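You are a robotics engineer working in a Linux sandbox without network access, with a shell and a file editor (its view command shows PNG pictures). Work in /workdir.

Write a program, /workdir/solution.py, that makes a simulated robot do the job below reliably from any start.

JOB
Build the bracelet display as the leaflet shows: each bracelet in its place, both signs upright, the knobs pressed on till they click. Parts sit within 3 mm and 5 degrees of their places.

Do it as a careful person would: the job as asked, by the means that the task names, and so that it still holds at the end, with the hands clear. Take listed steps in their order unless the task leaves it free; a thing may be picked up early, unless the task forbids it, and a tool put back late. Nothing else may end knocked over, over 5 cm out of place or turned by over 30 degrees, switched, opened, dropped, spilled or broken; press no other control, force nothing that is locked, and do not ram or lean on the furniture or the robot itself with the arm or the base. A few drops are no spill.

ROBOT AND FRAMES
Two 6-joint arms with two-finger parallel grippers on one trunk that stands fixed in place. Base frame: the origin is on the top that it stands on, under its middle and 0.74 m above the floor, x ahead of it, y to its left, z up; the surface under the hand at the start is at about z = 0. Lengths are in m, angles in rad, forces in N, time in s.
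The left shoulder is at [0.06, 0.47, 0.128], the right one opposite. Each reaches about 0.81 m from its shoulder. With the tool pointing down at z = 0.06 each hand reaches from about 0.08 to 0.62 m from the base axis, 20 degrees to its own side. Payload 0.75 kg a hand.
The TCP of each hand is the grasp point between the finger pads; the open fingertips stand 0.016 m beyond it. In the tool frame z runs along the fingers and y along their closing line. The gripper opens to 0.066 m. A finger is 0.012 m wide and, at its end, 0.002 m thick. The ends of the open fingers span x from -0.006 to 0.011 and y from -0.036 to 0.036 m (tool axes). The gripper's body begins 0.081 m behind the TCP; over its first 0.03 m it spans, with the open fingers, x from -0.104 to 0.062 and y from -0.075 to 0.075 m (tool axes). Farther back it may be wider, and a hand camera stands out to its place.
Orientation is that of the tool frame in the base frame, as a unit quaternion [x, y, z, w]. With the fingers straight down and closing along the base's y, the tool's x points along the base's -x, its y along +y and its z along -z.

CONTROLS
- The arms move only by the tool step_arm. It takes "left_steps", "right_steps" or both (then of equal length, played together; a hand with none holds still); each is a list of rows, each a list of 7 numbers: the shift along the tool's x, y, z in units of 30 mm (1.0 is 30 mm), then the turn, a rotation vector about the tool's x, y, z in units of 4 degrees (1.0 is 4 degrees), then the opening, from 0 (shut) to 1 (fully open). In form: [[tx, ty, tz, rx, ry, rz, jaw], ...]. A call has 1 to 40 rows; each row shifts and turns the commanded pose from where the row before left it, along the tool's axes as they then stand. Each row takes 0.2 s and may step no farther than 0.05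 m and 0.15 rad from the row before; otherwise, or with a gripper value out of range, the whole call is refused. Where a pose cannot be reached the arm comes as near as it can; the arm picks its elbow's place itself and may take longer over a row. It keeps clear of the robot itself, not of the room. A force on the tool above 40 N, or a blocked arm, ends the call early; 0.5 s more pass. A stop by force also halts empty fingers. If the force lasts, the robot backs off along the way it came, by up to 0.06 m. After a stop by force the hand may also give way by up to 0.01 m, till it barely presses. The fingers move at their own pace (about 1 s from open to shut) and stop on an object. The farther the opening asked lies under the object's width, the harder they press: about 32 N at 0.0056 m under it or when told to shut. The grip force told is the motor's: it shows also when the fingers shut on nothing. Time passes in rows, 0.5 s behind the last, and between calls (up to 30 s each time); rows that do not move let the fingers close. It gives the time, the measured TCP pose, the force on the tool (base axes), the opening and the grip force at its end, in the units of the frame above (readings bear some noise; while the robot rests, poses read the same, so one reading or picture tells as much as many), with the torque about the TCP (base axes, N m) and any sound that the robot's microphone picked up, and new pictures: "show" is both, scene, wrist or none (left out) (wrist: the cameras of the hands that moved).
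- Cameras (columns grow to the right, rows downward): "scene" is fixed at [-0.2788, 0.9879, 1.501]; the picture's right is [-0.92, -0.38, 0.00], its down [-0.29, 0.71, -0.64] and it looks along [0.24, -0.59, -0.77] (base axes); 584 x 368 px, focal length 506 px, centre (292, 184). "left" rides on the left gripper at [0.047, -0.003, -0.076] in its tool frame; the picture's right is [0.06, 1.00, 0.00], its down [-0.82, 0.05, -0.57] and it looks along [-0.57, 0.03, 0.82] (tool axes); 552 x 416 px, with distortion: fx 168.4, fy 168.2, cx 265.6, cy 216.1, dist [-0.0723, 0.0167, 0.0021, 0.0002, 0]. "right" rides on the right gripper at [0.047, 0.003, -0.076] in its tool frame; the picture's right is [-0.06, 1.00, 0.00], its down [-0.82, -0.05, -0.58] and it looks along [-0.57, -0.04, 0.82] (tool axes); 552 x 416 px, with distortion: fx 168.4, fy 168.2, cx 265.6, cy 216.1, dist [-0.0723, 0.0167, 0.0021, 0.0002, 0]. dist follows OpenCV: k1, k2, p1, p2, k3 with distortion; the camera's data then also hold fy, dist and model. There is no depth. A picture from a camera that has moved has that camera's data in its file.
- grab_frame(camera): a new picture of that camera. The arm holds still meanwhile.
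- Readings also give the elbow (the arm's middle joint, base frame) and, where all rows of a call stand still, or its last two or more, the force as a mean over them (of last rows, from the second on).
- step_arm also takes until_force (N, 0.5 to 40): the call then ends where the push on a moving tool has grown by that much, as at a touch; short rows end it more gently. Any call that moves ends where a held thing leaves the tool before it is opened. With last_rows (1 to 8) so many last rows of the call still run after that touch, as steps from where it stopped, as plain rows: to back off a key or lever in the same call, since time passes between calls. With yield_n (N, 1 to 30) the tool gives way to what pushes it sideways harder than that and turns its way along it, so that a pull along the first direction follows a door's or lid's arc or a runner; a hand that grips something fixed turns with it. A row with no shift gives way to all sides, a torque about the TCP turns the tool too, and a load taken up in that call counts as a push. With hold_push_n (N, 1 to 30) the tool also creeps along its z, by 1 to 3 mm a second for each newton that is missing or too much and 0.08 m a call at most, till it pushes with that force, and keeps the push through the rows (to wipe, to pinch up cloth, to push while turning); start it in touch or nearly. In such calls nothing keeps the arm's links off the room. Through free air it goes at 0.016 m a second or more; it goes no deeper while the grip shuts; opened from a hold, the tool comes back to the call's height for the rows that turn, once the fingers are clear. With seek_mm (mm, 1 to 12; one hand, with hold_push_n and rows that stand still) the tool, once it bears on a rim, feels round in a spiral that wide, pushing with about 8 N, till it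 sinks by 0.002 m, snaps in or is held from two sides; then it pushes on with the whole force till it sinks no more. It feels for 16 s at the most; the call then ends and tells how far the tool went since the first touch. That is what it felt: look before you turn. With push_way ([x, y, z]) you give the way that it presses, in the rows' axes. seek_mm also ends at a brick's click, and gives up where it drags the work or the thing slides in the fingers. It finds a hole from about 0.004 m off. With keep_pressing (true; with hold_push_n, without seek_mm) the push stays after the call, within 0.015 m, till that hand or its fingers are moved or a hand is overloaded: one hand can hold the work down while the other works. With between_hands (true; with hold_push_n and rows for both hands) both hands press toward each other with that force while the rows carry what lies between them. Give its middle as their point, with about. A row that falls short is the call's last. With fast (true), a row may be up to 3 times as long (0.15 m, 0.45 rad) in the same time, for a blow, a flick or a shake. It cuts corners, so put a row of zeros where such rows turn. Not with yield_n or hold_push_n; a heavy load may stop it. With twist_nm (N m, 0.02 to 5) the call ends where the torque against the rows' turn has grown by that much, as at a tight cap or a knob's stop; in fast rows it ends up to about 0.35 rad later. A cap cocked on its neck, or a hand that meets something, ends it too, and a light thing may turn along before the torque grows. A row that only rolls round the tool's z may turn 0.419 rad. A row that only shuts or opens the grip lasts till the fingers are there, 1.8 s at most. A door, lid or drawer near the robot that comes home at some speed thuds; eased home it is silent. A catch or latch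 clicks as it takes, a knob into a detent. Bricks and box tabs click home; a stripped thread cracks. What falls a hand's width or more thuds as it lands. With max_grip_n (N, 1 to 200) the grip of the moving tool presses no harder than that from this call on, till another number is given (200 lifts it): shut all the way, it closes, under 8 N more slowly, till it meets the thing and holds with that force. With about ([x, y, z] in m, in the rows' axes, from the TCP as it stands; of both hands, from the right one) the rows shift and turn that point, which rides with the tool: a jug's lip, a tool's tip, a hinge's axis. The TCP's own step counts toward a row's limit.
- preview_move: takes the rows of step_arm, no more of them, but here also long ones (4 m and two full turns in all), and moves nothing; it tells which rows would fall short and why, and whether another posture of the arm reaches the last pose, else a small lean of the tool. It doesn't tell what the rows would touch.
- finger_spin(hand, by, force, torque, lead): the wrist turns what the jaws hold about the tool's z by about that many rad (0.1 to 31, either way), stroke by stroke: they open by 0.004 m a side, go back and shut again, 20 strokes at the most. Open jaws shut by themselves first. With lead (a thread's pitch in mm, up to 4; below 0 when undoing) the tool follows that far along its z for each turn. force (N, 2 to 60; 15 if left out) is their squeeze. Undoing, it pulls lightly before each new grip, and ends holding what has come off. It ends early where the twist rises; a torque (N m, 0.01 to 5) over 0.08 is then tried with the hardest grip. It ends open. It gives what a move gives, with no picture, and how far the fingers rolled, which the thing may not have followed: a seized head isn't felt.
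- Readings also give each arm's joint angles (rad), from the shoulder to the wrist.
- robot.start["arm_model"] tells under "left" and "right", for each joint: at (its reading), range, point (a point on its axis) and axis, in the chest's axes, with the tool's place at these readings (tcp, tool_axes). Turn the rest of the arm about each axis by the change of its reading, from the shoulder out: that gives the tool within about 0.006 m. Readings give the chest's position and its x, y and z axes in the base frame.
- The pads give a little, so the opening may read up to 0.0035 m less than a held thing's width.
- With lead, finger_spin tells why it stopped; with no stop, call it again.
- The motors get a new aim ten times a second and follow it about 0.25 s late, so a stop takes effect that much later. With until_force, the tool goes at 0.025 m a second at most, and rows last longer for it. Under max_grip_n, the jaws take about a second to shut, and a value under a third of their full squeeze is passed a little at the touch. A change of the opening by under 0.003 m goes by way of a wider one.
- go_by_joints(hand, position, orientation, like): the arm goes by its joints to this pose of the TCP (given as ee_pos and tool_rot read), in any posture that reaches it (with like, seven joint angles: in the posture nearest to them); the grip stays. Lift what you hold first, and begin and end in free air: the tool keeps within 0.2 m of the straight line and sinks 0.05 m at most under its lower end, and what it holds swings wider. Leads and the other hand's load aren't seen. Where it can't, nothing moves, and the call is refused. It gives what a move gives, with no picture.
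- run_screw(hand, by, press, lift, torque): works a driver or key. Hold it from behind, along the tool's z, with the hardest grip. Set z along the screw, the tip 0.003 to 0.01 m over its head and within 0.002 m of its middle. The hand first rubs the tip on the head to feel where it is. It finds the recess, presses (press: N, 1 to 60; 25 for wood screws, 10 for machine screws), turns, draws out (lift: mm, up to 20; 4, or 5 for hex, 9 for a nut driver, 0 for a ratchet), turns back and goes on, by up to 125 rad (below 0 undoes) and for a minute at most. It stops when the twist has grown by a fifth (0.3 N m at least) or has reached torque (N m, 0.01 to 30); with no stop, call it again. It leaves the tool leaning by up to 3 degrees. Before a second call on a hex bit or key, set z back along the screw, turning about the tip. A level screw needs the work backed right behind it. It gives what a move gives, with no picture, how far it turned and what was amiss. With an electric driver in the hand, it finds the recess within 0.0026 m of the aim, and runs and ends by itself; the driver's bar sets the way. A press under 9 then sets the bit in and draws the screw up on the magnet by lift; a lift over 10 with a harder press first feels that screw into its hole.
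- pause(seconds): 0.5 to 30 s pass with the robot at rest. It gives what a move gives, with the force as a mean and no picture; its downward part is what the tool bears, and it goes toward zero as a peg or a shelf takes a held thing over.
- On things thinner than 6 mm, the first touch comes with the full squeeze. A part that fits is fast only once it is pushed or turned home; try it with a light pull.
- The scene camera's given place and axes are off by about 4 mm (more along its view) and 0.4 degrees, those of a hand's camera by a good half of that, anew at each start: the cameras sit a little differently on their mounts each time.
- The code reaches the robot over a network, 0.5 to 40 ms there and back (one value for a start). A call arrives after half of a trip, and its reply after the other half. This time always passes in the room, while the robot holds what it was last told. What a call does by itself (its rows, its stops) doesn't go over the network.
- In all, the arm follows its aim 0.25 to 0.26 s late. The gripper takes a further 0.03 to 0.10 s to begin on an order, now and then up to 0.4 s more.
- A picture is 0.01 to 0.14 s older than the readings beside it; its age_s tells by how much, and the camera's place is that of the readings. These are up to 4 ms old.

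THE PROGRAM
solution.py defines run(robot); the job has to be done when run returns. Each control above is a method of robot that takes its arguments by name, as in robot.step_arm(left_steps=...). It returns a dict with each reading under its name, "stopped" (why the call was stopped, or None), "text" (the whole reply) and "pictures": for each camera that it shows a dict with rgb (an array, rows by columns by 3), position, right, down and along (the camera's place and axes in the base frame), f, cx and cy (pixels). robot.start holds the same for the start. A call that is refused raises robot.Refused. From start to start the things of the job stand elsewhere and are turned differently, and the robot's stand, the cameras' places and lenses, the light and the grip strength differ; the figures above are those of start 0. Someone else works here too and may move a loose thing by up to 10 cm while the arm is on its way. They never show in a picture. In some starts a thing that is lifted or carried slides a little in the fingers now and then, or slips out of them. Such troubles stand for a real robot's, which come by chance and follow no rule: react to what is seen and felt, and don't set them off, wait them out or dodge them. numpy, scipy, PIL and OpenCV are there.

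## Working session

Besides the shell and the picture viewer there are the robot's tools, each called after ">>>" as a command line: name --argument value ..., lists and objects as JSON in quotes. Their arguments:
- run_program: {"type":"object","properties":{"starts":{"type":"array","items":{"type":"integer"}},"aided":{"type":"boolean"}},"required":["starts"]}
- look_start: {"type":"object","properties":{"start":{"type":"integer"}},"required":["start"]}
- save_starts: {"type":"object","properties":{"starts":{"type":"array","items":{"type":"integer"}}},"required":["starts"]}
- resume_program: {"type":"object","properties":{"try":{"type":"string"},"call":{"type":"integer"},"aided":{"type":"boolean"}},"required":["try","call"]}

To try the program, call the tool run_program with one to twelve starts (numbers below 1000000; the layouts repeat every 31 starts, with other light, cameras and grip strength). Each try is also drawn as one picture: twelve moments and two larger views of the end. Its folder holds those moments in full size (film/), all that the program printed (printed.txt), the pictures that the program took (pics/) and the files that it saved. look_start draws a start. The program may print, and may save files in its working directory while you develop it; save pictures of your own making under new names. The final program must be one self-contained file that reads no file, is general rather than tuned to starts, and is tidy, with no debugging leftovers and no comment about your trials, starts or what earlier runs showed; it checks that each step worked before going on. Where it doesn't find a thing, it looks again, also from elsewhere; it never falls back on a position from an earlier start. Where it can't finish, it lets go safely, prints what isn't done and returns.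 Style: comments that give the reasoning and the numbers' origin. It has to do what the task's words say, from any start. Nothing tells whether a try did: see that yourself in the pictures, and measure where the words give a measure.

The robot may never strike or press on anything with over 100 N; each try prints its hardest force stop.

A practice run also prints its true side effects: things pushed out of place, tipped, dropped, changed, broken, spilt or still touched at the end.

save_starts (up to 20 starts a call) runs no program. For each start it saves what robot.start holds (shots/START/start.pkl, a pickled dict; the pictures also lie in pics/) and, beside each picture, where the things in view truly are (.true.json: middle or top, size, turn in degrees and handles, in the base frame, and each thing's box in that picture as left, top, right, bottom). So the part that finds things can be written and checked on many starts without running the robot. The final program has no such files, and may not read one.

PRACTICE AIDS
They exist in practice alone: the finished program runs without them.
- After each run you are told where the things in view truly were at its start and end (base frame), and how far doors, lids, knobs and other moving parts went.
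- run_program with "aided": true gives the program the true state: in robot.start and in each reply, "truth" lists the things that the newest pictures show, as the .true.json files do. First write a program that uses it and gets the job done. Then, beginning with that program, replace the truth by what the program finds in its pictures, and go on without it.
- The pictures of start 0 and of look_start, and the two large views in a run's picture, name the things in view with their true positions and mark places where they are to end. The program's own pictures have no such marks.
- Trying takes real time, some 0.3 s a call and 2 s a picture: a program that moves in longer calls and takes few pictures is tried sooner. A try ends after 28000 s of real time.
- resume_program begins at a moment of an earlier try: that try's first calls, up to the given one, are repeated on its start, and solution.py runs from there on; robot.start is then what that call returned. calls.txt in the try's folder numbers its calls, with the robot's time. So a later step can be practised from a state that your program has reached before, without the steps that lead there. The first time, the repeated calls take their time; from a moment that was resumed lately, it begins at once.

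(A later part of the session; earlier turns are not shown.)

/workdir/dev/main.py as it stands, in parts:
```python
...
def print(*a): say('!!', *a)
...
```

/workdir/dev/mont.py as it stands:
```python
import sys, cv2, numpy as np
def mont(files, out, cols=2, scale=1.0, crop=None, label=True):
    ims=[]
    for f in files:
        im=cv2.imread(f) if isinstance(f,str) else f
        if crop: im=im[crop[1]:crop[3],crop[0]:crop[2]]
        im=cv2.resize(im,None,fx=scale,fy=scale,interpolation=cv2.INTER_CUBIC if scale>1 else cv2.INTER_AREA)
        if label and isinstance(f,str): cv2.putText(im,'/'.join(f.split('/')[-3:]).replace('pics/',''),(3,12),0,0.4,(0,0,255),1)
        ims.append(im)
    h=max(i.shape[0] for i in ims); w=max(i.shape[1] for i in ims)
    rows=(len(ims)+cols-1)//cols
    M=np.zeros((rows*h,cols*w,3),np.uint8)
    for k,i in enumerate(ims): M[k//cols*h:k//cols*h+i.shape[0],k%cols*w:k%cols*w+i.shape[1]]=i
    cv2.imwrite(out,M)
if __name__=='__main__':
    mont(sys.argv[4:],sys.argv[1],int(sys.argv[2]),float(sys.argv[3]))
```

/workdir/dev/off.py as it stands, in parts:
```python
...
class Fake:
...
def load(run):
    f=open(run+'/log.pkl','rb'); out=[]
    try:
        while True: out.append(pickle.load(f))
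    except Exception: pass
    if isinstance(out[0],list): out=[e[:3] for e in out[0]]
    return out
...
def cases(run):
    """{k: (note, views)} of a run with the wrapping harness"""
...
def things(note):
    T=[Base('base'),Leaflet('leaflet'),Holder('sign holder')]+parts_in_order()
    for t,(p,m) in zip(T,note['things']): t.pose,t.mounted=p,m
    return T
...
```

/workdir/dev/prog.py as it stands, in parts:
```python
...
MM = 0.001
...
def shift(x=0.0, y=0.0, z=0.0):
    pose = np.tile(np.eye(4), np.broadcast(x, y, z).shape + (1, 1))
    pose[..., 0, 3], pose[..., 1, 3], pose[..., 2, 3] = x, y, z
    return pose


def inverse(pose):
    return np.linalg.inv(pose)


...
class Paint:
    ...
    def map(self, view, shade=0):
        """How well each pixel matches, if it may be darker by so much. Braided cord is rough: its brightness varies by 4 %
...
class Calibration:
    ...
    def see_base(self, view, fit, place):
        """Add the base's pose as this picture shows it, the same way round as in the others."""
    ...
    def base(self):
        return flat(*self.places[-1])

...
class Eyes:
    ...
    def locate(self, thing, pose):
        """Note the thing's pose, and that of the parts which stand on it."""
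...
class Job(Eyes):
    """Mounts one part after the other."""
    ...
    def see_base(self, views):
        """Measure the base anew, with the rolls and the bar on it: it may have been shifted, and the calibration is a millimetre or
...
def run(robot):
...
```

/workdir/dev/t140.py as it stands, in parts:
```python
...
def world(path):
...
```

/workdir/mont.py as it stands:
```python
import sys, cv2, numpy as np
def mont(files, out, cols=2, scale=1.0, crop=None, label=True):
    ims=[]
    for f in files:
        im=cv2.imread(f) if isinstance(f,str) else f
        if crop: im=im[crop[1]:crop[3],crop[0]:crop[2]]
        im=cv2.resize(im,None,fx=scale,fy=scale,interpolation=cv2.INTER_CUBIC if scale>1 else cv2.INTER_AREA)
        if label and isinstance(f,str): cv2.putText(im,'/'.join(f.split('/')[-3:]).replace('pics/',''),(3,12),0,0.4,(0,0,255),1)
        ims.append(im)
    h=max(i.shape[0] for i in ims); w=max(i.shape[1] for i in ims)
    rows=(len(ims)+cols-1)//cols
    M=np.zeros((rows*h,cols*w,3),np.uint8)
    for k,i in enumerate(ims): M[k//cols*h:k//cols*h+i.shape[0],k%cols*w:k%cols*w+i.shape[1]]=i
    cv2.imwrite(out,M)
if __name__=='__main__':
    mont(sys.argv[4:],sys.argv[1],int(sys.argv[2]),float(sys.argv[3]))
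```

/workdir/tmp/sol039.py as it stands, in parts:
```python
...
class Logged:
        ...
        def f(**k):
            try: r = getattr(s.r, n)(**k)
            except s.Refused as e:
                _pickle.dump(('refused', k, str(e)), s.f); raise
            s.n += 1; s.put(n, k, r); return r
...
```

```bash
cd /workdir && cp -r src src_v13 && python3 build.py && sed -n 1,140p dev/main.py && sed -n 130,270p src/20_pictures.py
```

```text
# dev harness: logging by wrapping, checkpoints, truth comparison, overlays
RESUME = None
STOP = 99
SKIP = ()
_st = {'k': 0, 'n0': 0}
_print = print
def print(*a): say('!!', *a)
def _v(x): return '[' + ' '.join('%.1f' % v for v in np.ravel(x)) + ']'
def _d(d): return _v(d[:3] * 1e3) + _v(d[3:] / DEG)
def _overlay(what, thing, pose, views):
    k = _st['k'] = _st['k'] + 1; ims = []
    for view in views:
        im = cv2.resize(view.rgb[..., ::-1].copy(), None, fx=2, fy=2, interpolation=cv2.INTER_CUBIC)
        for pieces, _ in thing.faces:
            for p in view.outline(pieces, pose, view.hidden)[1]: cv2.circle(im, tuple(np.rint((p * 2 + .5) * 16).astype(int)), 12, (0, 255, 0), -1, cv2.LINE_AA, 4)
        ims.append(im)
    cv2.imwrite('o%03d_%s_%s.jpg' % (k, what, thing.name.split()[0]), np.hstack(ims), [1, 85])
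    job = _st['job']
    _st['rb'].note('dev', what=what, thing=thing.name, pose=pose, k=k, n=len(views), side=view.arm.side, offsets=view.arm.offsets, mount=view.arm.mount,
                   things=[(t.pose, t.mounted) for t in job.world.things], held=view.arm.held)
    return k
def _truth(thing, pose):
    t = _st['rb'].truth; b = [x for x in t if x['name'] == 'display base']
    if b: _st['b'] = b[0]
    ts = [x for x in t if x['name'] == thing.name]
    if not ts or 'b' not in _st: return ''
    b = _st['b']; M = _st['job'].base.pose @ inverse(flat(b['centre'][0], b['centre'][1], (b['yaw'] + 90) * DEG))
    h = np.vstack(thing.hull()); c = apply(pose, (h.min(0) + h.max(0)) / 2)
    x = min(ts, key=lambda x: np.linalg.norm(apply(M, np.array(x['centre'])) - c))
    yaw = wrap(heading(M) + x['yaw'] * DEG - heading(pose))
    return ' T%s' % _v((apply(M, np.array(x['centre'])) - c) * 1e3) + ('' if isinstance(thing, (Roll, Knob)) else 'y%.0f' % ((yaw if isinstance(thing, Bracelet) else wrap(2 * yaw) / 2) / DEG)) + ('t%d' % x['tilt'] if x['tilt'] else '')
def _wrap(cls, name):
    def deco(f):
        old = getattr(cls, name) if cls else globals()[name]
        new = lambda *a, **k: f(old, *a, **k)
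        setattr(cls, name, new) if cls else globals().__setitem__(name, new)
    return deco
def _measure(old, self, views, pose, others, reach, spreads=None):
    p, s = old(self, views, pose, others, reach, spreads)
    if isinstance(self, Underside): self = _st["job"].parts[9]
    if spreads and not isinstance(self, Base) and not _st.get('quiet'):
        what = 'base' if isinstance(self, Base) else 'last' if spreads == [SNUG] else 'look'
        k = _overlay(what, self, p, views)
        say(' %s#%d %.2f' % (what, k, s), _d(difference(p, pose)) + (_truth(self, p) if what == 'look' else ''))
    return p, s
_wrap(Thing, 'measure')(_measure); _wrap(Bracelet, 'measure')(_measure)
@_wrap(Job, 'see_base')
def _(old, job, views):
    b = job.base.pose; F = globals()['Fit']; fits = []
    globals()['Fit'] = lambda *a, **k: fits.append(F(*a, **k)) or fits[-1]
    try: r = old(job, views)
    finally: globals()['Fit'] = F
    k = _overlay('base', job.base, job.base.pose, views); d = difference(job.base.pose, flat(*b[:2, 3], heading(b)))
    say(' base#%d' % k, '/'.join('%.2f' % f.support for f in fits), _v(d[:3] * 1e3)); return r
def _held(old, self, view, held, others, lifted):
    _st['s'] = None; F = globals()['Fit']; fits = []
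    globals()['Fit'] = lambda *a, **k: fits.append(F(*a, **k)) or fits[-1]
    try: p = old(self, view, held, others, lifted)
    finally: globals()['Fit'] = F
    k = _overlay('held', self, view.tool @ p, [view]); s = fits[0].support if fits else _st['s']
    near = np.linalg.norm((view.tool @ p - _st['job'].base.pose)[:2, 3]) < .09
    say(' held#%d' % k, '%.2f' % s if s else '', '' if lifted else 'w%.1f' % (view.opening * 1e3), _d(difference(p, held)) + (_truth(self, view.tool @ p) if near else '')); return p
for _c in (Part, Bracelet, Knob): _wrap(_c, 'measure_held')(_held)
del _c
@_wrap(Braid, 'follow')
def _(old, *a):
    r = old(*a); _st['s'] = r[1]; return r
@_wrap(Arm, 'settle')
def _(old, *a, **k):
    e = old(*a, **k)
    if np.hypot(*e[:2]) > .7e-3 or abs(e[2]) > 1.5e-3: say(' settle', _v(e * 1e3))
    return e
@_wrap(Job, 'feel_down')
def _(old, job, arm, goal):
    hs = []; f = arm.follow
    def g(path, **k):
        f(path, **k); hs.append(('o' if len(path) > 1 else '') + '%.0f' % (job.height(arm, goal) * 1e3))
    arm.follow = g
    try: return old(job, arm, goal)
    finally: del arm.follow; say(' feel', *hs)
@_wrap(Job, 'release')
def _(old, job, move, goal):
    arm = move.arm; say(' release', _v((arm.tool() @ arm.held - goal)[:3, 3] * 1e3), *arm.heard); arm.heard.clear(); return old(job, move, goal)
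@_wrap(None, 'plan')
def _(old, world, part, base):
    m = old(world, part, base)
    say('%s c%d %s g%d y%.0f l%.0f $%.1f %s' % (part.name.split()[0], _st['rb'].n + _st['n0'], m.arm.side[0], (part.grips + [m.grip]).index(m.grip), YAWS[m.index[0]] / DEG, m.grip.leans[m.index[1]], m.cost, '' if m.final else 'relay%s t%.0f' % (_v(m.goal[:2, 3] * 1e3), tilt(m.goal) / DEG))); return m
@_wrap(Job, 'find')
def _(old, job, thing, *a, **k):
    r = old(job, thing, *a, **k)
    if _st.get('begun') or not r: say('!! find', thing.name, r and _v(thing.pose[:3, 3] * 1e3) + _truth(thing, thing.pose))
    return r
@_wrap(Job, 'begin')
def _(old, job):
    if not RESUME:
        _st['job'] = job; old(job)
        say('begin', [job.calibration.pictures(a) for a in job.arms], len(job.calibration.places))
    else:
        u = _pickle.Unpickler(open('%s/ck%02d.pkl' % RESUME[:2], 'rb')); u.persistent_load = lambda k: globals()[k]
        job.__dict__.update(u.load().__dict__); job.robot = rb = _st['rb']; _st['job'] = job; _st['n0'] = RESUME[2]; job.share_out = lambda: 0
        for a in job.arms: a.robot = rb; a.take(rb.start)
        for p, q in zip(job.parts, parts_in_order()):
            if not p.mounted: p.__dict__.update({k: v for k, v in q.__dict__.items() if k != 'pose'})
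    _st['begun'] = True
_plain_mount = Job.mount
@_wrap(Job, 'mount')
def _(old, job, part):
    n = job.parts.index(part)
    if n >= STOP or n in SKIP or part.mounted: return
    checkpoint(job, _st['rb'], n); old(job, part)
DROP = ()
@_wrap(Job, 'deliver')
def _(old, job, move):
    arm, part = move.arm, move.arm.part; n = job.parts.index(part)
    if n in DROP and not getattr(part, 'dropped', 0):      # fault injection: let go somewhere along the way
        part.dropped = 1; rng = np.random.default_rng(int(abs(job.base.pose[0, 3]) * 1e6) + n); send = arm.send
        def cut(rows, **k):
            del arm.send; i = int(rng.uniform(.1, .9) * len(rows)); jaw = min(1, (arm.opening + 12 * MM) / FULL_OPENING)
            with contextlib.suppress(Interrupted): send(rows[:i] + [r[:6] + [jaw] for r in rows[i:i + 3]])
            arm.lose_command(); arm.grip(0); say('!! DROP', part.name, i, len(rows), _v(arm.tool()[:3, 3] * 1e3)); raise Interrupted('injected drop')
        arm.send = cut
    return old(job, move)
FOOL = {}
@_wrap(Job, 'examine')
def _(old, job, part, move):
    how = part.times_fitted and FOOL.pop(job.parts.index(part), None)
    if how: say('!! FOOL', how)
    if how == 'lose': part.lose(); raise Interrupted('injected loss')
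    if how == 'base': job.locate(job.base, shift(-.03, .04) @ job.base.pose); part.pose = job.base.pose @ part.place
    return old(job, part, move)
ERR = {}
@_wrap(Job, 'insert')
def _(old, job, move):
    e = _st.pop('err', 0); g = move.goal; move.goal = g @ shift(e * MM)
    try: return old(job, move)
    finally: move.goal = g
@_wrap(Sign, 'measure')
def _(old, self, views, pose, *a):
    _st['quiet'] = True
        return mask

    def mask(self, pieces, pose):
        return self.filled(self.polygons([points for points, _ in self.rims(pieces, pose, 1.5)]))

    def covered(self, others):
        """For each pixel, below what height (mm) the fingers or these things may hide what is there: the camera looks down."""
        for thing in others:
            if self.covers.get(thing, [None])[0] is not thing.pose:
                tops = [int(min(apply(thing.pose, piece)[:, 2].max() / MM, 255)) for piece in thing.hull()]
                rims = [points for points, _ in self.rims(thing.hull(), thing.pose, 2)]
                self.covers[thing] = thing.pose, [(polygon, top) for rim, top in zip(rims, tops) for polygon in self.polygons([rim])]
        covers = sorted((cover for thing in others for cover in self.covers[thing][1]), key=lambda cover: cover[1])
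        heights = self.filled([polygon for polygon, _ in covers], [top for _, top in covers])
        return np.maximum(self.hidden, cv2.dilate(heights, np.ones((5, 5), np.uint8)))

    def normals(self, points, along):
        pixels = self.project(points)
        return pixels, unit(self.project(points + 1e-4 * along) - pixels)[:, ::-1] * [1, -1]

    def outline(self, pieces, pose, hidden):
        """Points 3 pixels apart on the outline of all pieces together: in space, in the picture, and the outward normals."""
        rims, along = zip(*self.rims(pieces, pose, 1))
        points = np.vstack(rims)[::3]
        pixels, normals = self.normals(points, np.vstack(along)[::3])
        keep = self.shows(pixels, hidden, points[:, 2])
        if len(pieces) > 1:
            keep &= self.read(self.filled(self.polygons(rims)), pixels + 1.8 * normals) == 0
        return points[keep], pixels[keep], normals[keep]

    def edges(self, pixels, normals, reach, paint):
        """Along each normal, the best edge within the reach (pixels) with the paint on its inner side; and how good it is, 0 to 1.

        Next to a thing its shadow may be as dark as it is. But a shadow has no hue and fades slowly; so hue counts threefold, and
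        of the change over 2 pixels (the blur's width), only what it has beyond the change before and behind.
        """
        steps = np.arange(-reach - 3, reach + 3.1, 0.5)
        values = sample(self.rgb.astype(np.float32), pixels[:, None] + steps[:, None] * normals[:, None], cv2.INTER_CUBIC)
        tones = values / self.white @ (self.TONES * np.float32([1, 3, 3]))
        change = tones[:, 4:] - tones[:, :-4]
        slope = np.linalg.norm(change[:, 3:-3], axis=2)
        peak = (slope[:, 1:-1] >= slope[:, 2:]) & (slope[:, 1:-1] > slope[:, :-2])
        contrast = np.linalg.norm(change[:, 4:-4] - (change[:, :-8] + change[:, 8:]) / 2, axis=2) / (tones[:, 6:-6, 0] + 0.2)
        match = paint.match(self.colour(values))
        merit = peak * contrast / (contrast + 0.1) * (0.15 + 0.85 * match[:, 2:-10]) * (1 - 0.6 * match[:, 10:-2])
        steps = steps[6:-6]
        best = np.argmax(merit * (1 - 0.4 * np.abs(steps) / reach), axis=1)
        rows = np.arange(len(pixels))
        before, at, after = (slope[rows, best + k] for k in range(3))
        offset = steps[best] + np.clip(0.25 * (before - after) / np.minimum(before - 2 * at + after, -1e-6), -0.5, 0.5)
        return pixels + offset[:, None] * normals, merit[rows, best]


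class Fit:
    """Moves a thing until its outline lies on the edges in the pictures.

    spread: how far it may shift along and turn about the axes of frame (standard deviations). reach: how far off it may be at
    first, in pixels. others: things that may hide it. riders: those of them that stand on it, and whose outlines count too.
    """

    def __init__(self, thing, pose, views, spread, reach, frame=None, others=(), riders=()):
        self.first, self.frame = pose, shift(*pose[:3, 3]) if frame is None else frame
        self.faces = [(view, view.covered([other for other in others if other is not owner]),
                       [apply(place, piece) for piece in pieces], paint)
                      for owner, place in [(thing, np.eye(4))] + [(rider, rider.place) for rider in riders]
                      for pieces, paint in owner.faces for view in views]
        self.step, self.prior = np.zeros(7), np.diag(np.array([*spread, thing.paint.fringe]) ** -2)
        self.pose, self.information, self.shown, self.support = pose, self.prior, 0, 0.0
        while reach > 3:
            self.improve(int(reach))
            reach *= 0.6
        self.improve(3)
        self.improve(2)

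    def at(self, step):
        return self.frame @ nudged(np.eye(4), step) @ inverse(self.frame) @ self.first

    def improve(self, reach):
        rows = []
        around = [self.at(self.step[:6] + 1e-5 * e) @ inverse(self.pose) for e in np.eye(6)]
        for view, hidden, pieces, paint in self.faces:
            points, pixels, normals = view.outline(pieces, self.pose, hidden)
            if len(points):
                found, merit = view.edges(pixels + self.step[6] * normals, normals, reach, paint)
                slopes = ((view.project(apply(np.array(around), points)) - pixels) * normals).sum(-1).T / 1e-5
                rows.append(np.c_[slopes, np.ones(len(points)), ((found - pixels) * normals).sum(1) - self.step[6],
                                  merit * view.shows(found, hidden, points[:, 2])])
        if not rows:
            return
        rows = np.vstack(rows)
        slopes, gaps, trust = rows[:, :7], rows[:, 7], np.clip(rows[:, 8] / 0.4, 0, 1) ** 2
        change = np.zeros(7)
        for scale in np.geomspace(reach / 2, max(0.4, reach / 6), 8):      # far points count less and less
            weights = trust / (1 + ((gaps - slopes @ change) / scale) ** 2) / (1.2 * scale) ** 2
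            self.information = slopes.T @ (weights[:, None] * slopes) + self.prior
            change = np.linalg.solve(self.information, slopes.T @ (weights * gaps) - self.prior @ self.step)
        self.step = self.step + change
        self.pose = self.at(self.step[:6])
        self.shown = len(rows)
        self.support = np.mean((np.abs(gaps - slopes @ change) < 1) * np.sqrt(trust))      # the share of the outline that is borne out

    def doubt(self):
        """The covariance of the pose."""
        return np.linalg.inv(self.information)[:6, :6]


def search(views, paint, stencils, yaws, low, high, others=(), count=3, level=0):
    """The best places on the table, or at this level over it, for a pattern of paint, as (score, pose) pairs.

    stencils: (height, inside, outside); the last two tell of x and y (mm) whether the paint should be there, or should not.
    """
    margin, cell = (0.15, 5 * MM) if len(yaws) > 1 else (0.051, 3 * MM)      # the small things are the round ones
    points = grid(np.subtract(low, margin), np.add(high, margin), cell) + level * UP
    matches = [paint.map(view) for view in views]
    hidden = [view.covered(others) for view in views]
    layers = []
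    for height, _, _ in stencils:
        total, weight = np.zeros((2, *points.shape[:2]), np.float32)
        for view, match, covered in zip(views, matches, hidden):
            pixels = view.project(points + height * MM * UP)
            nearness = view.shows(pixels, covered, level + height * MM) * np.linalg.norm(points - view.pose[:3, 3], axis=-1) ** -6
            total += sample(match, pixels) * nearness
            weight += nearness
        layers.append((total / (weight + 1e-6), np.float32(weight > 0)))
    half = int(margin / cell)
    around = grid([-half, -half], [half + 1, half + 1], 1) * cell / MM
    scores = np.zeros((len(yaws), *points.shape[:2]), np.float32)
    for score, yaw in zip(scores, yaws):
        x, y, _ = np.moveaxis(apply(turn(2, -yaw), around), -1, 0)
        for (_, inside, outside), (layer, seen) in zip(stencils, layers):
            for sign, kernel in ((1, np.float32(inside(x, y))), (-1, np.float32(outside(x, y)))):
                if kernel.any():      # what is out of sight counts for nothing, but two thirds in sight are enough
                    shown = np.maximum(cv2.filter2D(seen, -1, kernel), 0.65 * kernel.sum())
                    score += sign * cv2.filter2D(layer, -1, kernel) / shown / len(stencils)
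    best = np.where(((points[..., :2] >= low) & (points[..., :2] <= high)).all(-1), scores.max(0), -1)
    places = []
    for _ in range(count):
        at = np.unravel_index(best.argmax(), best.shape)
        places.append((float(best[at]), flat(*points[at][:2], yaws[scores[:, at[0], at[1]].argmax()], level)))
        best[np.linalg.norm(points - points[at], axis=-1) < 0.02] = -1
    return places
```

```bash
cd /workdir/dev && cat > t153.py <<'EOF'
# see_base begun from a pose that is off (as if the base had been moved): accepted with what error?
from off import *
from multiprocessing import Pool
import prog
def one(run):
    out=[]
    try: C=cases(run)
    except Exception as e: return out
    rng=np.random.default_rng(1)
    items=list(C.items())
    for i,(k,(n,V)) in enumerate(items):
        if n['what']=='base' and rng.random()<.3:
            prev=items[i-1][1][0]
            T=things(n); job=Job(Fake(load(run)[0][2]) if not out else rb); rb=job.robot; job.world.things=T; job.base=T[0]; job.holder=T[2]; job.parts=T[3:]
            good=n['pose']; poses=[t.pose for t in T]; vp=[v.pose.copy() for v in V]
            held=prev['thing'] if prev['what']=='held' else '-'
            for _ in range(4):
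                a=rng.uniform(0,2*np.pi) if rng.random()<.5 else np.pi/2*rng.integers(4)+rng.normal()*.1; d=rng.uniform(15,100)*MM
                for t,p in zip(T,poses): t.pose=p
                for v,p in zip(V,vp): v.pose=p.copy(); v.covers={}
                job.locate(job.base,good@shift(d*np.cos(a),d*np.sin(a)))
                F=prog.Fit; fits=[]
                prog.Fit=lambda *a,**k: fits.append(F(*a,**k)) or fits[-1]
                ok=job.see_base(V); prog.Fit=F
                e=(inverse(good)@job.base.pose)[:2,3]*1e3
                out.append((run[-13:],k,held,len(V),sum(t.mounted for t in T),d*np.cos(a)*1e3,d*np.sin(a)*1e3,ok,e,max(f.support for f in fits),max(f.shown for f in fits)))
    return out
if __name__=='__main__':
    with Pool(2) as p: R=sum(p.map(one,sorted(glob.glob('/workdir/runs/049_start2[56]*'))),[])
    pickle.dump(R,open('/workdir/tmp/t153.pkl','wb'))
    bad=[r for r in R if r[7] and np.hypot(*r[8])>3]
    print(len(R),'cases;',sum(r[7] for r in R),'accepted;',len(bad),'wrongly')
    for r in bad[:50]: print(*r[:5],'%.0f %.0f'%r[5:7],r[8],'%.2f'%r[9],r[10])
EOF
time python3 t153.py; grep -h -o 'base#[0-9]* [0-9./]*' ../runs/049_start2[56]*/out.txt ../runs/04[06]_*/out.txt | awk '{print $2}' | tr '/' '\n' | sort -n | awk '{a[NR]=$1} END{print NR, a[1],a[2],a[3],a[5],a[int(NR*.02)],a[int(NR*.05)],a[int(NR*.1)],a[int(NR*.5)]}'
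```

```text
508 cases; 67 accepted; 43 wrongly
/049_start251 74 grey bracelet 2 7 -2 -20 [ -0.07 -14.86] 0.66 156
/049_start251 82 - 2 8 -7 61 [-0.06 59.19] 0.87 82
/049_start251 102 brass knob 1 10 -9 41 [-0.04 34.41] 0.63 180
/049_start251 102 brass knob 1 10 5 57 [-0.05 59.93] 0.60 137
/049_start262 95 - 2 8 -9 41 [-0.03 36.23] 0.88 107
/049_start262 95 - 2 8 5 57 [-0.01 55.91] 0.82 77
/049_start262 102 brass knob 1 9 6 26 [ 0.04 23.94] 0.64 210
/049_start262 102 brass knob 1 9 2 -40 [ -0.06 -34.34] 0.69 169
/049_start263 94 - 2 8 -9 41 [-0.04 38.66] 0.87 109
/049_start263 94 - 2 8 5 57 [-0.02 57.79] 0.86 74
/049_start263 101 brass knob 1 9 6 26 [-0.1  22.44] 0.64 192
/049_start263 101 brass knob 1 9 2 -40 [ -0.09 -37.63] 0.65 155
/049_start263 101 brass knob 1 9 3 -97 [ -0.12 -92.52] 0.60 126
/049_start264 87 grey bracelet 2 7 6 26 [ 0.07 16.16] 0.62 133
/049_start264 95 - 2 8 -1 -53 [ -0.11 -47.24] 0.70 88
/049_start264 102 brass knob 1 9 -1 41 [-0.1  38.21] 0.69 179
/049_start264 102 brass knob 1 9 -0 46 [-0.15 44.96] 0.63 181
/049_start264 102 brass knob 1 9 -6 46 [-0.16 44.84] 0.60 193
/049_start264 112 price sign 1 11 88 -9 [ 98.9  -10.28] 0.74 76
/049_start265 91 - 2 8 -9 41 [-0.02 39.71] 0.94 102
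/049_start265 91 - 2 8 5 57 [-0.01 58.65] 0.88 70
/049_start265 98 brass knob 1 9 6 26 [-0.09 23.24] 0.62 202
/049_start265 98 brass knob 1 9 2 -40 [ -0.06 -34.18] 0.66 167
/049_start266 84 grey bracelet 1 7 -7 61 [ 0.05 59.2 ] 0.61 89
/049_start266 94 - 2 8 -9 41 [-0.01 41.06] 0.92 96
/049_start266 94 - 2 8 5 57 [-0.01 53.19] 0.89 72
/049_start267 82 - 2 8 -10 -70 [  1.   -72.51] 0.61 97
/049_start267 82 - 2 8 -7 61 [-0.03 56.88] 0.85 94
/049_start267 89 brass knob 1 9 0 -51 [ -0.01 -46.71] 0.71 142
/049_start268 74 grey bracelet 2 7 -2 -20 [-0.42 -8.72] 0.68 155
/049_start268 82 - 2 8 -7 61 [-0.06 61.7 ] 0.68 92
/049_start268 84 - 2 8 -4 80 [-0.01 75.35] 0.71 102
/049_start268 84 - 2 8 0 -51 [ -0.04 -45.87] 0.70 85
/049_start268 90 top bar 1 8 -9 41 [-0.01 40.87] 0.93 82
/049_start268 90 top bar 1 8 5 57 [ 0.35 53.57] 0.81 47
/049_start268 91 - 2 8 6 26 [-0.04 24.24] 0.83 80
/049_start268 91 - 2 8 2 -40 [ -0.09 -46.35] 0.63 89
/049_start268 104 brass knob 1 10 -1 -53 [  0.07 -52.02] 0.64 163
/049_start269 9 - 2 0 -2 43 [-0.08 37.29] 0.63 103
/049_start269 99 top bar 1 8 -1 41 [ 0.   40.79] 0.97 73
/049_start269 99 top bar 1 8 -6 66 [-0.01 65.86] 0.86 85
/049_start269 99 top bar 1 8 -0 46 [ 0.   45.83] 0.97 72
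/049_start269 99 top bar 1 8 -6 46 [ 0.   45.71] 0.93 79
984 0.17 0.58 0.60 0.65 0.74 0.78 0.82 0.96
real	0m31.394s
user	0m45.708s
sys	0m0.718s
```

```bash
cd /workdir/dev && cat > t154.py <<'EOF'
# when did the base move by much, over all aided runs?
from off import *
from multiprocessing import Pool
def one(run):
    last=None; note=''; n=0; out=[]; seen=False
    try: log=load(run)
    except Exception: return None
    for e in log:
        if e[0]=='note':
            if isinstance(e[2],dict) and 'what' in e[2]: note='%s %s #%d m%d'%(e[2]['what'],e[2]['thing'],e[2]['k'],sum(m for p,m in e[2].get('things',[])))
            continue
        if e[0]=='refused' or not isinstance(e[2],dict): continue
        n+=1; r=e[2]; t=r.get('truth') or []; t=t['things'] if isinstance(t,dict) else t
        for b in [x for x in t if x['name']=='display base']:
            seen=True
            c=np.r_[b['centre'][:2],b['yaw']/1e3]*1e3
            if last is not None and np.abs(c-last).max()>3: out.append('%s call %d t %.0f after %s %s'%(run[-13:],n,r['t'],note,c-last))
            last=c
    return (seen,n,out)
if __name__=='__main__':
    with Pool(2) as p: R=[r for r in p.map(one,sorted(glob.glob('/workdir/runs/0[234]*'))) if r and r[0]]
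    print(len(R),'runs',sum(r[1]>600 for r in R),'long')
    for r in R:
        for l in r[2][:4]: print(l)
EOF
time python3 t154.py; python3 t142.py 2>&1 | head -3; sed -n 1,30p t142.py; sed -n 1,25p ../runs/049_start269/out.txt | cut -c1-250
```

```text
106 runs 68 long
ns/020_start0 call 372 t 491 after last pink bracelet #60 m4 [6. 0. 0.]
ns/020_start0 call 379 t 496 after last pink bracelet #60 m4 [-4.  0.  0.]
/045_start235 call 276 t 335 after last purple bracelet #40 m2 [5. 1. 0.]
/049_start235 call 42 t 78 after  [-25.  59.   0.]
/049_start269 call 64 t 98 after last display roll #2 m0 [-57.  25.  -3.]
/049_start269 call 109 t 152 after base base #8 m0 [-1.  4.  1.]
/049_start269 call 110 t 154 after base base #8 m0 [-1. -4.  0.]
Traceback (most recent call last):
  File "/workdir/dev/t142.py", line 2, in <module>
    log=load(sys.argv[1]); k0,k1=map(int,sys.argv[2:4]); job=Job(Fake(log[0][2])); A={a.side:a for a in job.arms}; on=False
from off import *
log=load(sys.argv[1]); k0,k1=map(int,sys.argv[2:4]); job=Job(Fake(log[0][2])); A={a.side:a for a in job.arms}; on=False
for e in log:
    if e[0]=='note':
        if e[2]['k']==k0: on=True; n=e[2]; a=A[n['side']]; a.offsets=n['offsets']; B=n['pose']
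        if e[2]['k']==k1: break
    elif on and e[0]=='step_arm':
        a.take(e[2]); rows=np.array(e[1][a.side+'_steps'])
        print(len(rows),rows[:,:3].sum(0)*30,apply(inverse(B)@a.tool(),TIP)*1e3,e[2][a.side+'_contact_force'],'w%.1f'%(a.opening*1e3),e[2].get('heard',''),'%.1f'%e[2]['t'])
begin [8, 8] 1
CHECKPOINT 0 call 44 t 77.8 cpu 7
display c44 l g0 y255 l36 $0.3 
 look#1 0.92 [-0.4 1.0 1.0][0.2 -0.1 2.2] T[1.3 -0.4 -0.1]
 last#2 0.97 [-0.0 -0.1 0.3][0.1 -0.0 0.3]
 held#3 0.77 w34.4 [-0.8 0.1 -0.9][-0.3 -0.4 -0.1]
 held#4 0.80  [0.8 0.1 -0.6][-0.0 1.3 -0.1]
 held#5 0.80  [0.2 -0.2 0.6][0.0 0.1 -0.2] T[56.5 -22.4 -0.5]t1
 base#6 0.17 [0.0 0.0 0.0]
!! find base [341.6 -61.8 -0.1]
 held#7 0.81  [0.4 -0.3 -0.5][0.1 1.1 -0.2] T[1.4 -0.2 -1.6]
 base#8 0.99 [-0.2 -0.3 0.0]
 feel 23 23 o23 o24 o23 o22 o21 o21 o21 17 17 o12 8 7 o7 o7 o7 o7 o7 o7 o7 o7 o6
 release [-0.0 -2.9 6.0]
 base#9 0.97/0.99 [-1.9 2.2 -0.2]
 look#10 0.90 [-0.3 0.1 0.4][0.1 -0.1 -0.4] T[1.2 0.5 0.1]
CHECKPOINT 1 call 116 t 160.8 cpu 8
display c116 r g0 y0 l24 $0.0 
 look#11 0.96 [-0.3 0.7 0.9][0.0 0.1 -5.1] T[-1.6 -1.2 -1.3]
 last#12 1.00 [-0.2 0.0 0.1][0.0 0.0 0.1]
 held#13 0.90 w34.3 [1.3 -0.5 -0.6][0.2 1.2 -0.2]
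 held#14 0.90  [0.1 0.1 -0.0][-0.1 0.1 -0.0]
 held#15 0.82  [1.8 0.2 2.1][-0.2 1.0 0.1] T[-0.6 0.4 0.5]t1
 base#16 0.88 [-0.1 -0.6 -0.1]
 settle [0.2 1.1 0.5]
real	0m11.909s
user	0m8.304s
sys	0m3.467s
```

```bash
cd /workdir/dev && sed -e "s/if n\['what'\]=='base' and rng.random()<.3:/if n['what']=='base' and k<20 and items[i-1][1][0]['what']=='held':/" -e 's/range(4):/range(30):/' -e "s/a=rng.uniform(0,2\*np.pi) if rng.random()<.5 else np.pi\/2\*rng.integers(4)+rng.normal()\*.1/a=rng.uniform(0,2*np.pi)/" -e "s/049_start2\[56\]\*/04[0269]_*/" t153.py > t155.py && time python3 t155.py
```

```text
2190 cases; 262 accepted; 39 wrongly
s/040_start10 6 display roll 1 0 -19 47 [ 0.04 43.19] 0.69 68
s/040_start10 6 display roll 1 0 -18 51 [ 0.08 48.65] 0.70 67
s/040_start10 6 display roll 1 0 8 20 [ 0.08 18.9 ] 0.66 85
s/040_start10 14 display roll 1 1 -1 21 [ 1.45 18.35] 0.66 76
s/040_start12 6 display roll 1 0 -19 47 [-0.05 51.53] 0.72 98
s/040_start12 6 display roll 1 0 -18 51 [-0.08 54.95] 0.73 101
s/040_start12 6 display roll 1 0 11 36 [ 0.  37.2] 0.80 88
s/040_start12 6 display roll 1 0 0 -39 [  0.02 -39.27] 0.79 50
s/040_start12 6 display roll 1 0 8 20 [-0.01 11.32] 0.75 104
s/040_start12 14 display roll 1 1 -14 -9 [-2.94 -1.82] 0.62 137
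ns/040_start2 8 display roll 1 0 -2 15 [0.19 4.12] 0.73 82
ns/040_start2 8 display roll 1 0 -1 21 [0.35 7.02] 0.68 84
s/040_start27 14 display roll 1 1 10 -18 [  0.05 -10.49] 0.65 102
s/040_start27 14 display roll 1 1 13 -26 [  0.07 -24.61] 0.61 109
s/040_start27 14 display roll 1 1 -1 21 [ 0.07 19.62] 0.64 108
/042_start201 14 display roll 1 1 -8 -25 [ 0.82 -8.35] 0.61 103
/042_start206 14 display roll 1 1 -8 -25 [ 0.54 -9.09] 0.64 107
/046_start230 13 display roll 2 1 -19 -30 [-3.42 -9.14] 0.61 125
/046_start230 13 display roll 2 1 -11 -28 [-3.44 -8.76] 0.63 122
/046_start230 13 display roll 2 1 -8 -25 [-1.54 -2.84] 0.83 125
/046_start235 13 display roll 2 1 -11 -28 [-3.62 -8.49] 0.67 127
/046_start240 13 display roll 2 1 -11 -28 [-1.55 -2.6 ] 0.74 132
/046_start240 13 display roll 2 1 -8 -25 [-1.61 -2.69] 0.77 125
/046_start241 6 display roll 1 0 -19 47 [-0.01 50.26] 0.74 60
/046_start241 6 display roll 1 0 -18 51 [-0.05 51.73] 0.78 58
/046_start241 6 display roll 1 0 11 36 [ 0.08 36.22] 0.76 67
/046_start241 6 display roll 1 0 -20 5 [-0.01  4.54] 0.66 94
/046_start241 6 display roll 1 0 8 20 [ 0.   21.92] 0.83 66
/046_start243 13 display roll 2 1 -19 -30 [-2.07 -3.99] 0.73 155
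/049_start230 13 display roll 2 1 -11 -28 [-3.29 -8.34] 0.63 128
/049_start235 6 display roll 1 0 11 36 [-0.04 34.89] 0.72 66
/049_start235 6 display roll 1 0 8 20 [-0.1  22.09] 0.84 59
/049_start235 13 display roll 2 1 -19 -30 [-3.5  -8.13] 0.69 121
/049_start235 13 display roll 2 1 -11 -28 [-1.74 -2.75] 0.78 132
/049_start262 14 display roll 1 1 -19 -30 [  0.05 -28.75] 0.68 87
/049_start265 14 display roll 1 1 -2 15 [ 0.12 11.61] 0.65 99
/049_start265 14 display roll 1 1 -1 21 [ 0.14 21.1 ] 0.62 100
/049_start265 14 display roll 1 1 -8 -25 [  0.08 -21.4 ] 0.63 90
/049_start267 14 display roll 1 1 -8 -25 [ 0.36 -7.94] 0.61 112
real	1m16.043s
user	2m6.676s
sys	0m0.731s
```

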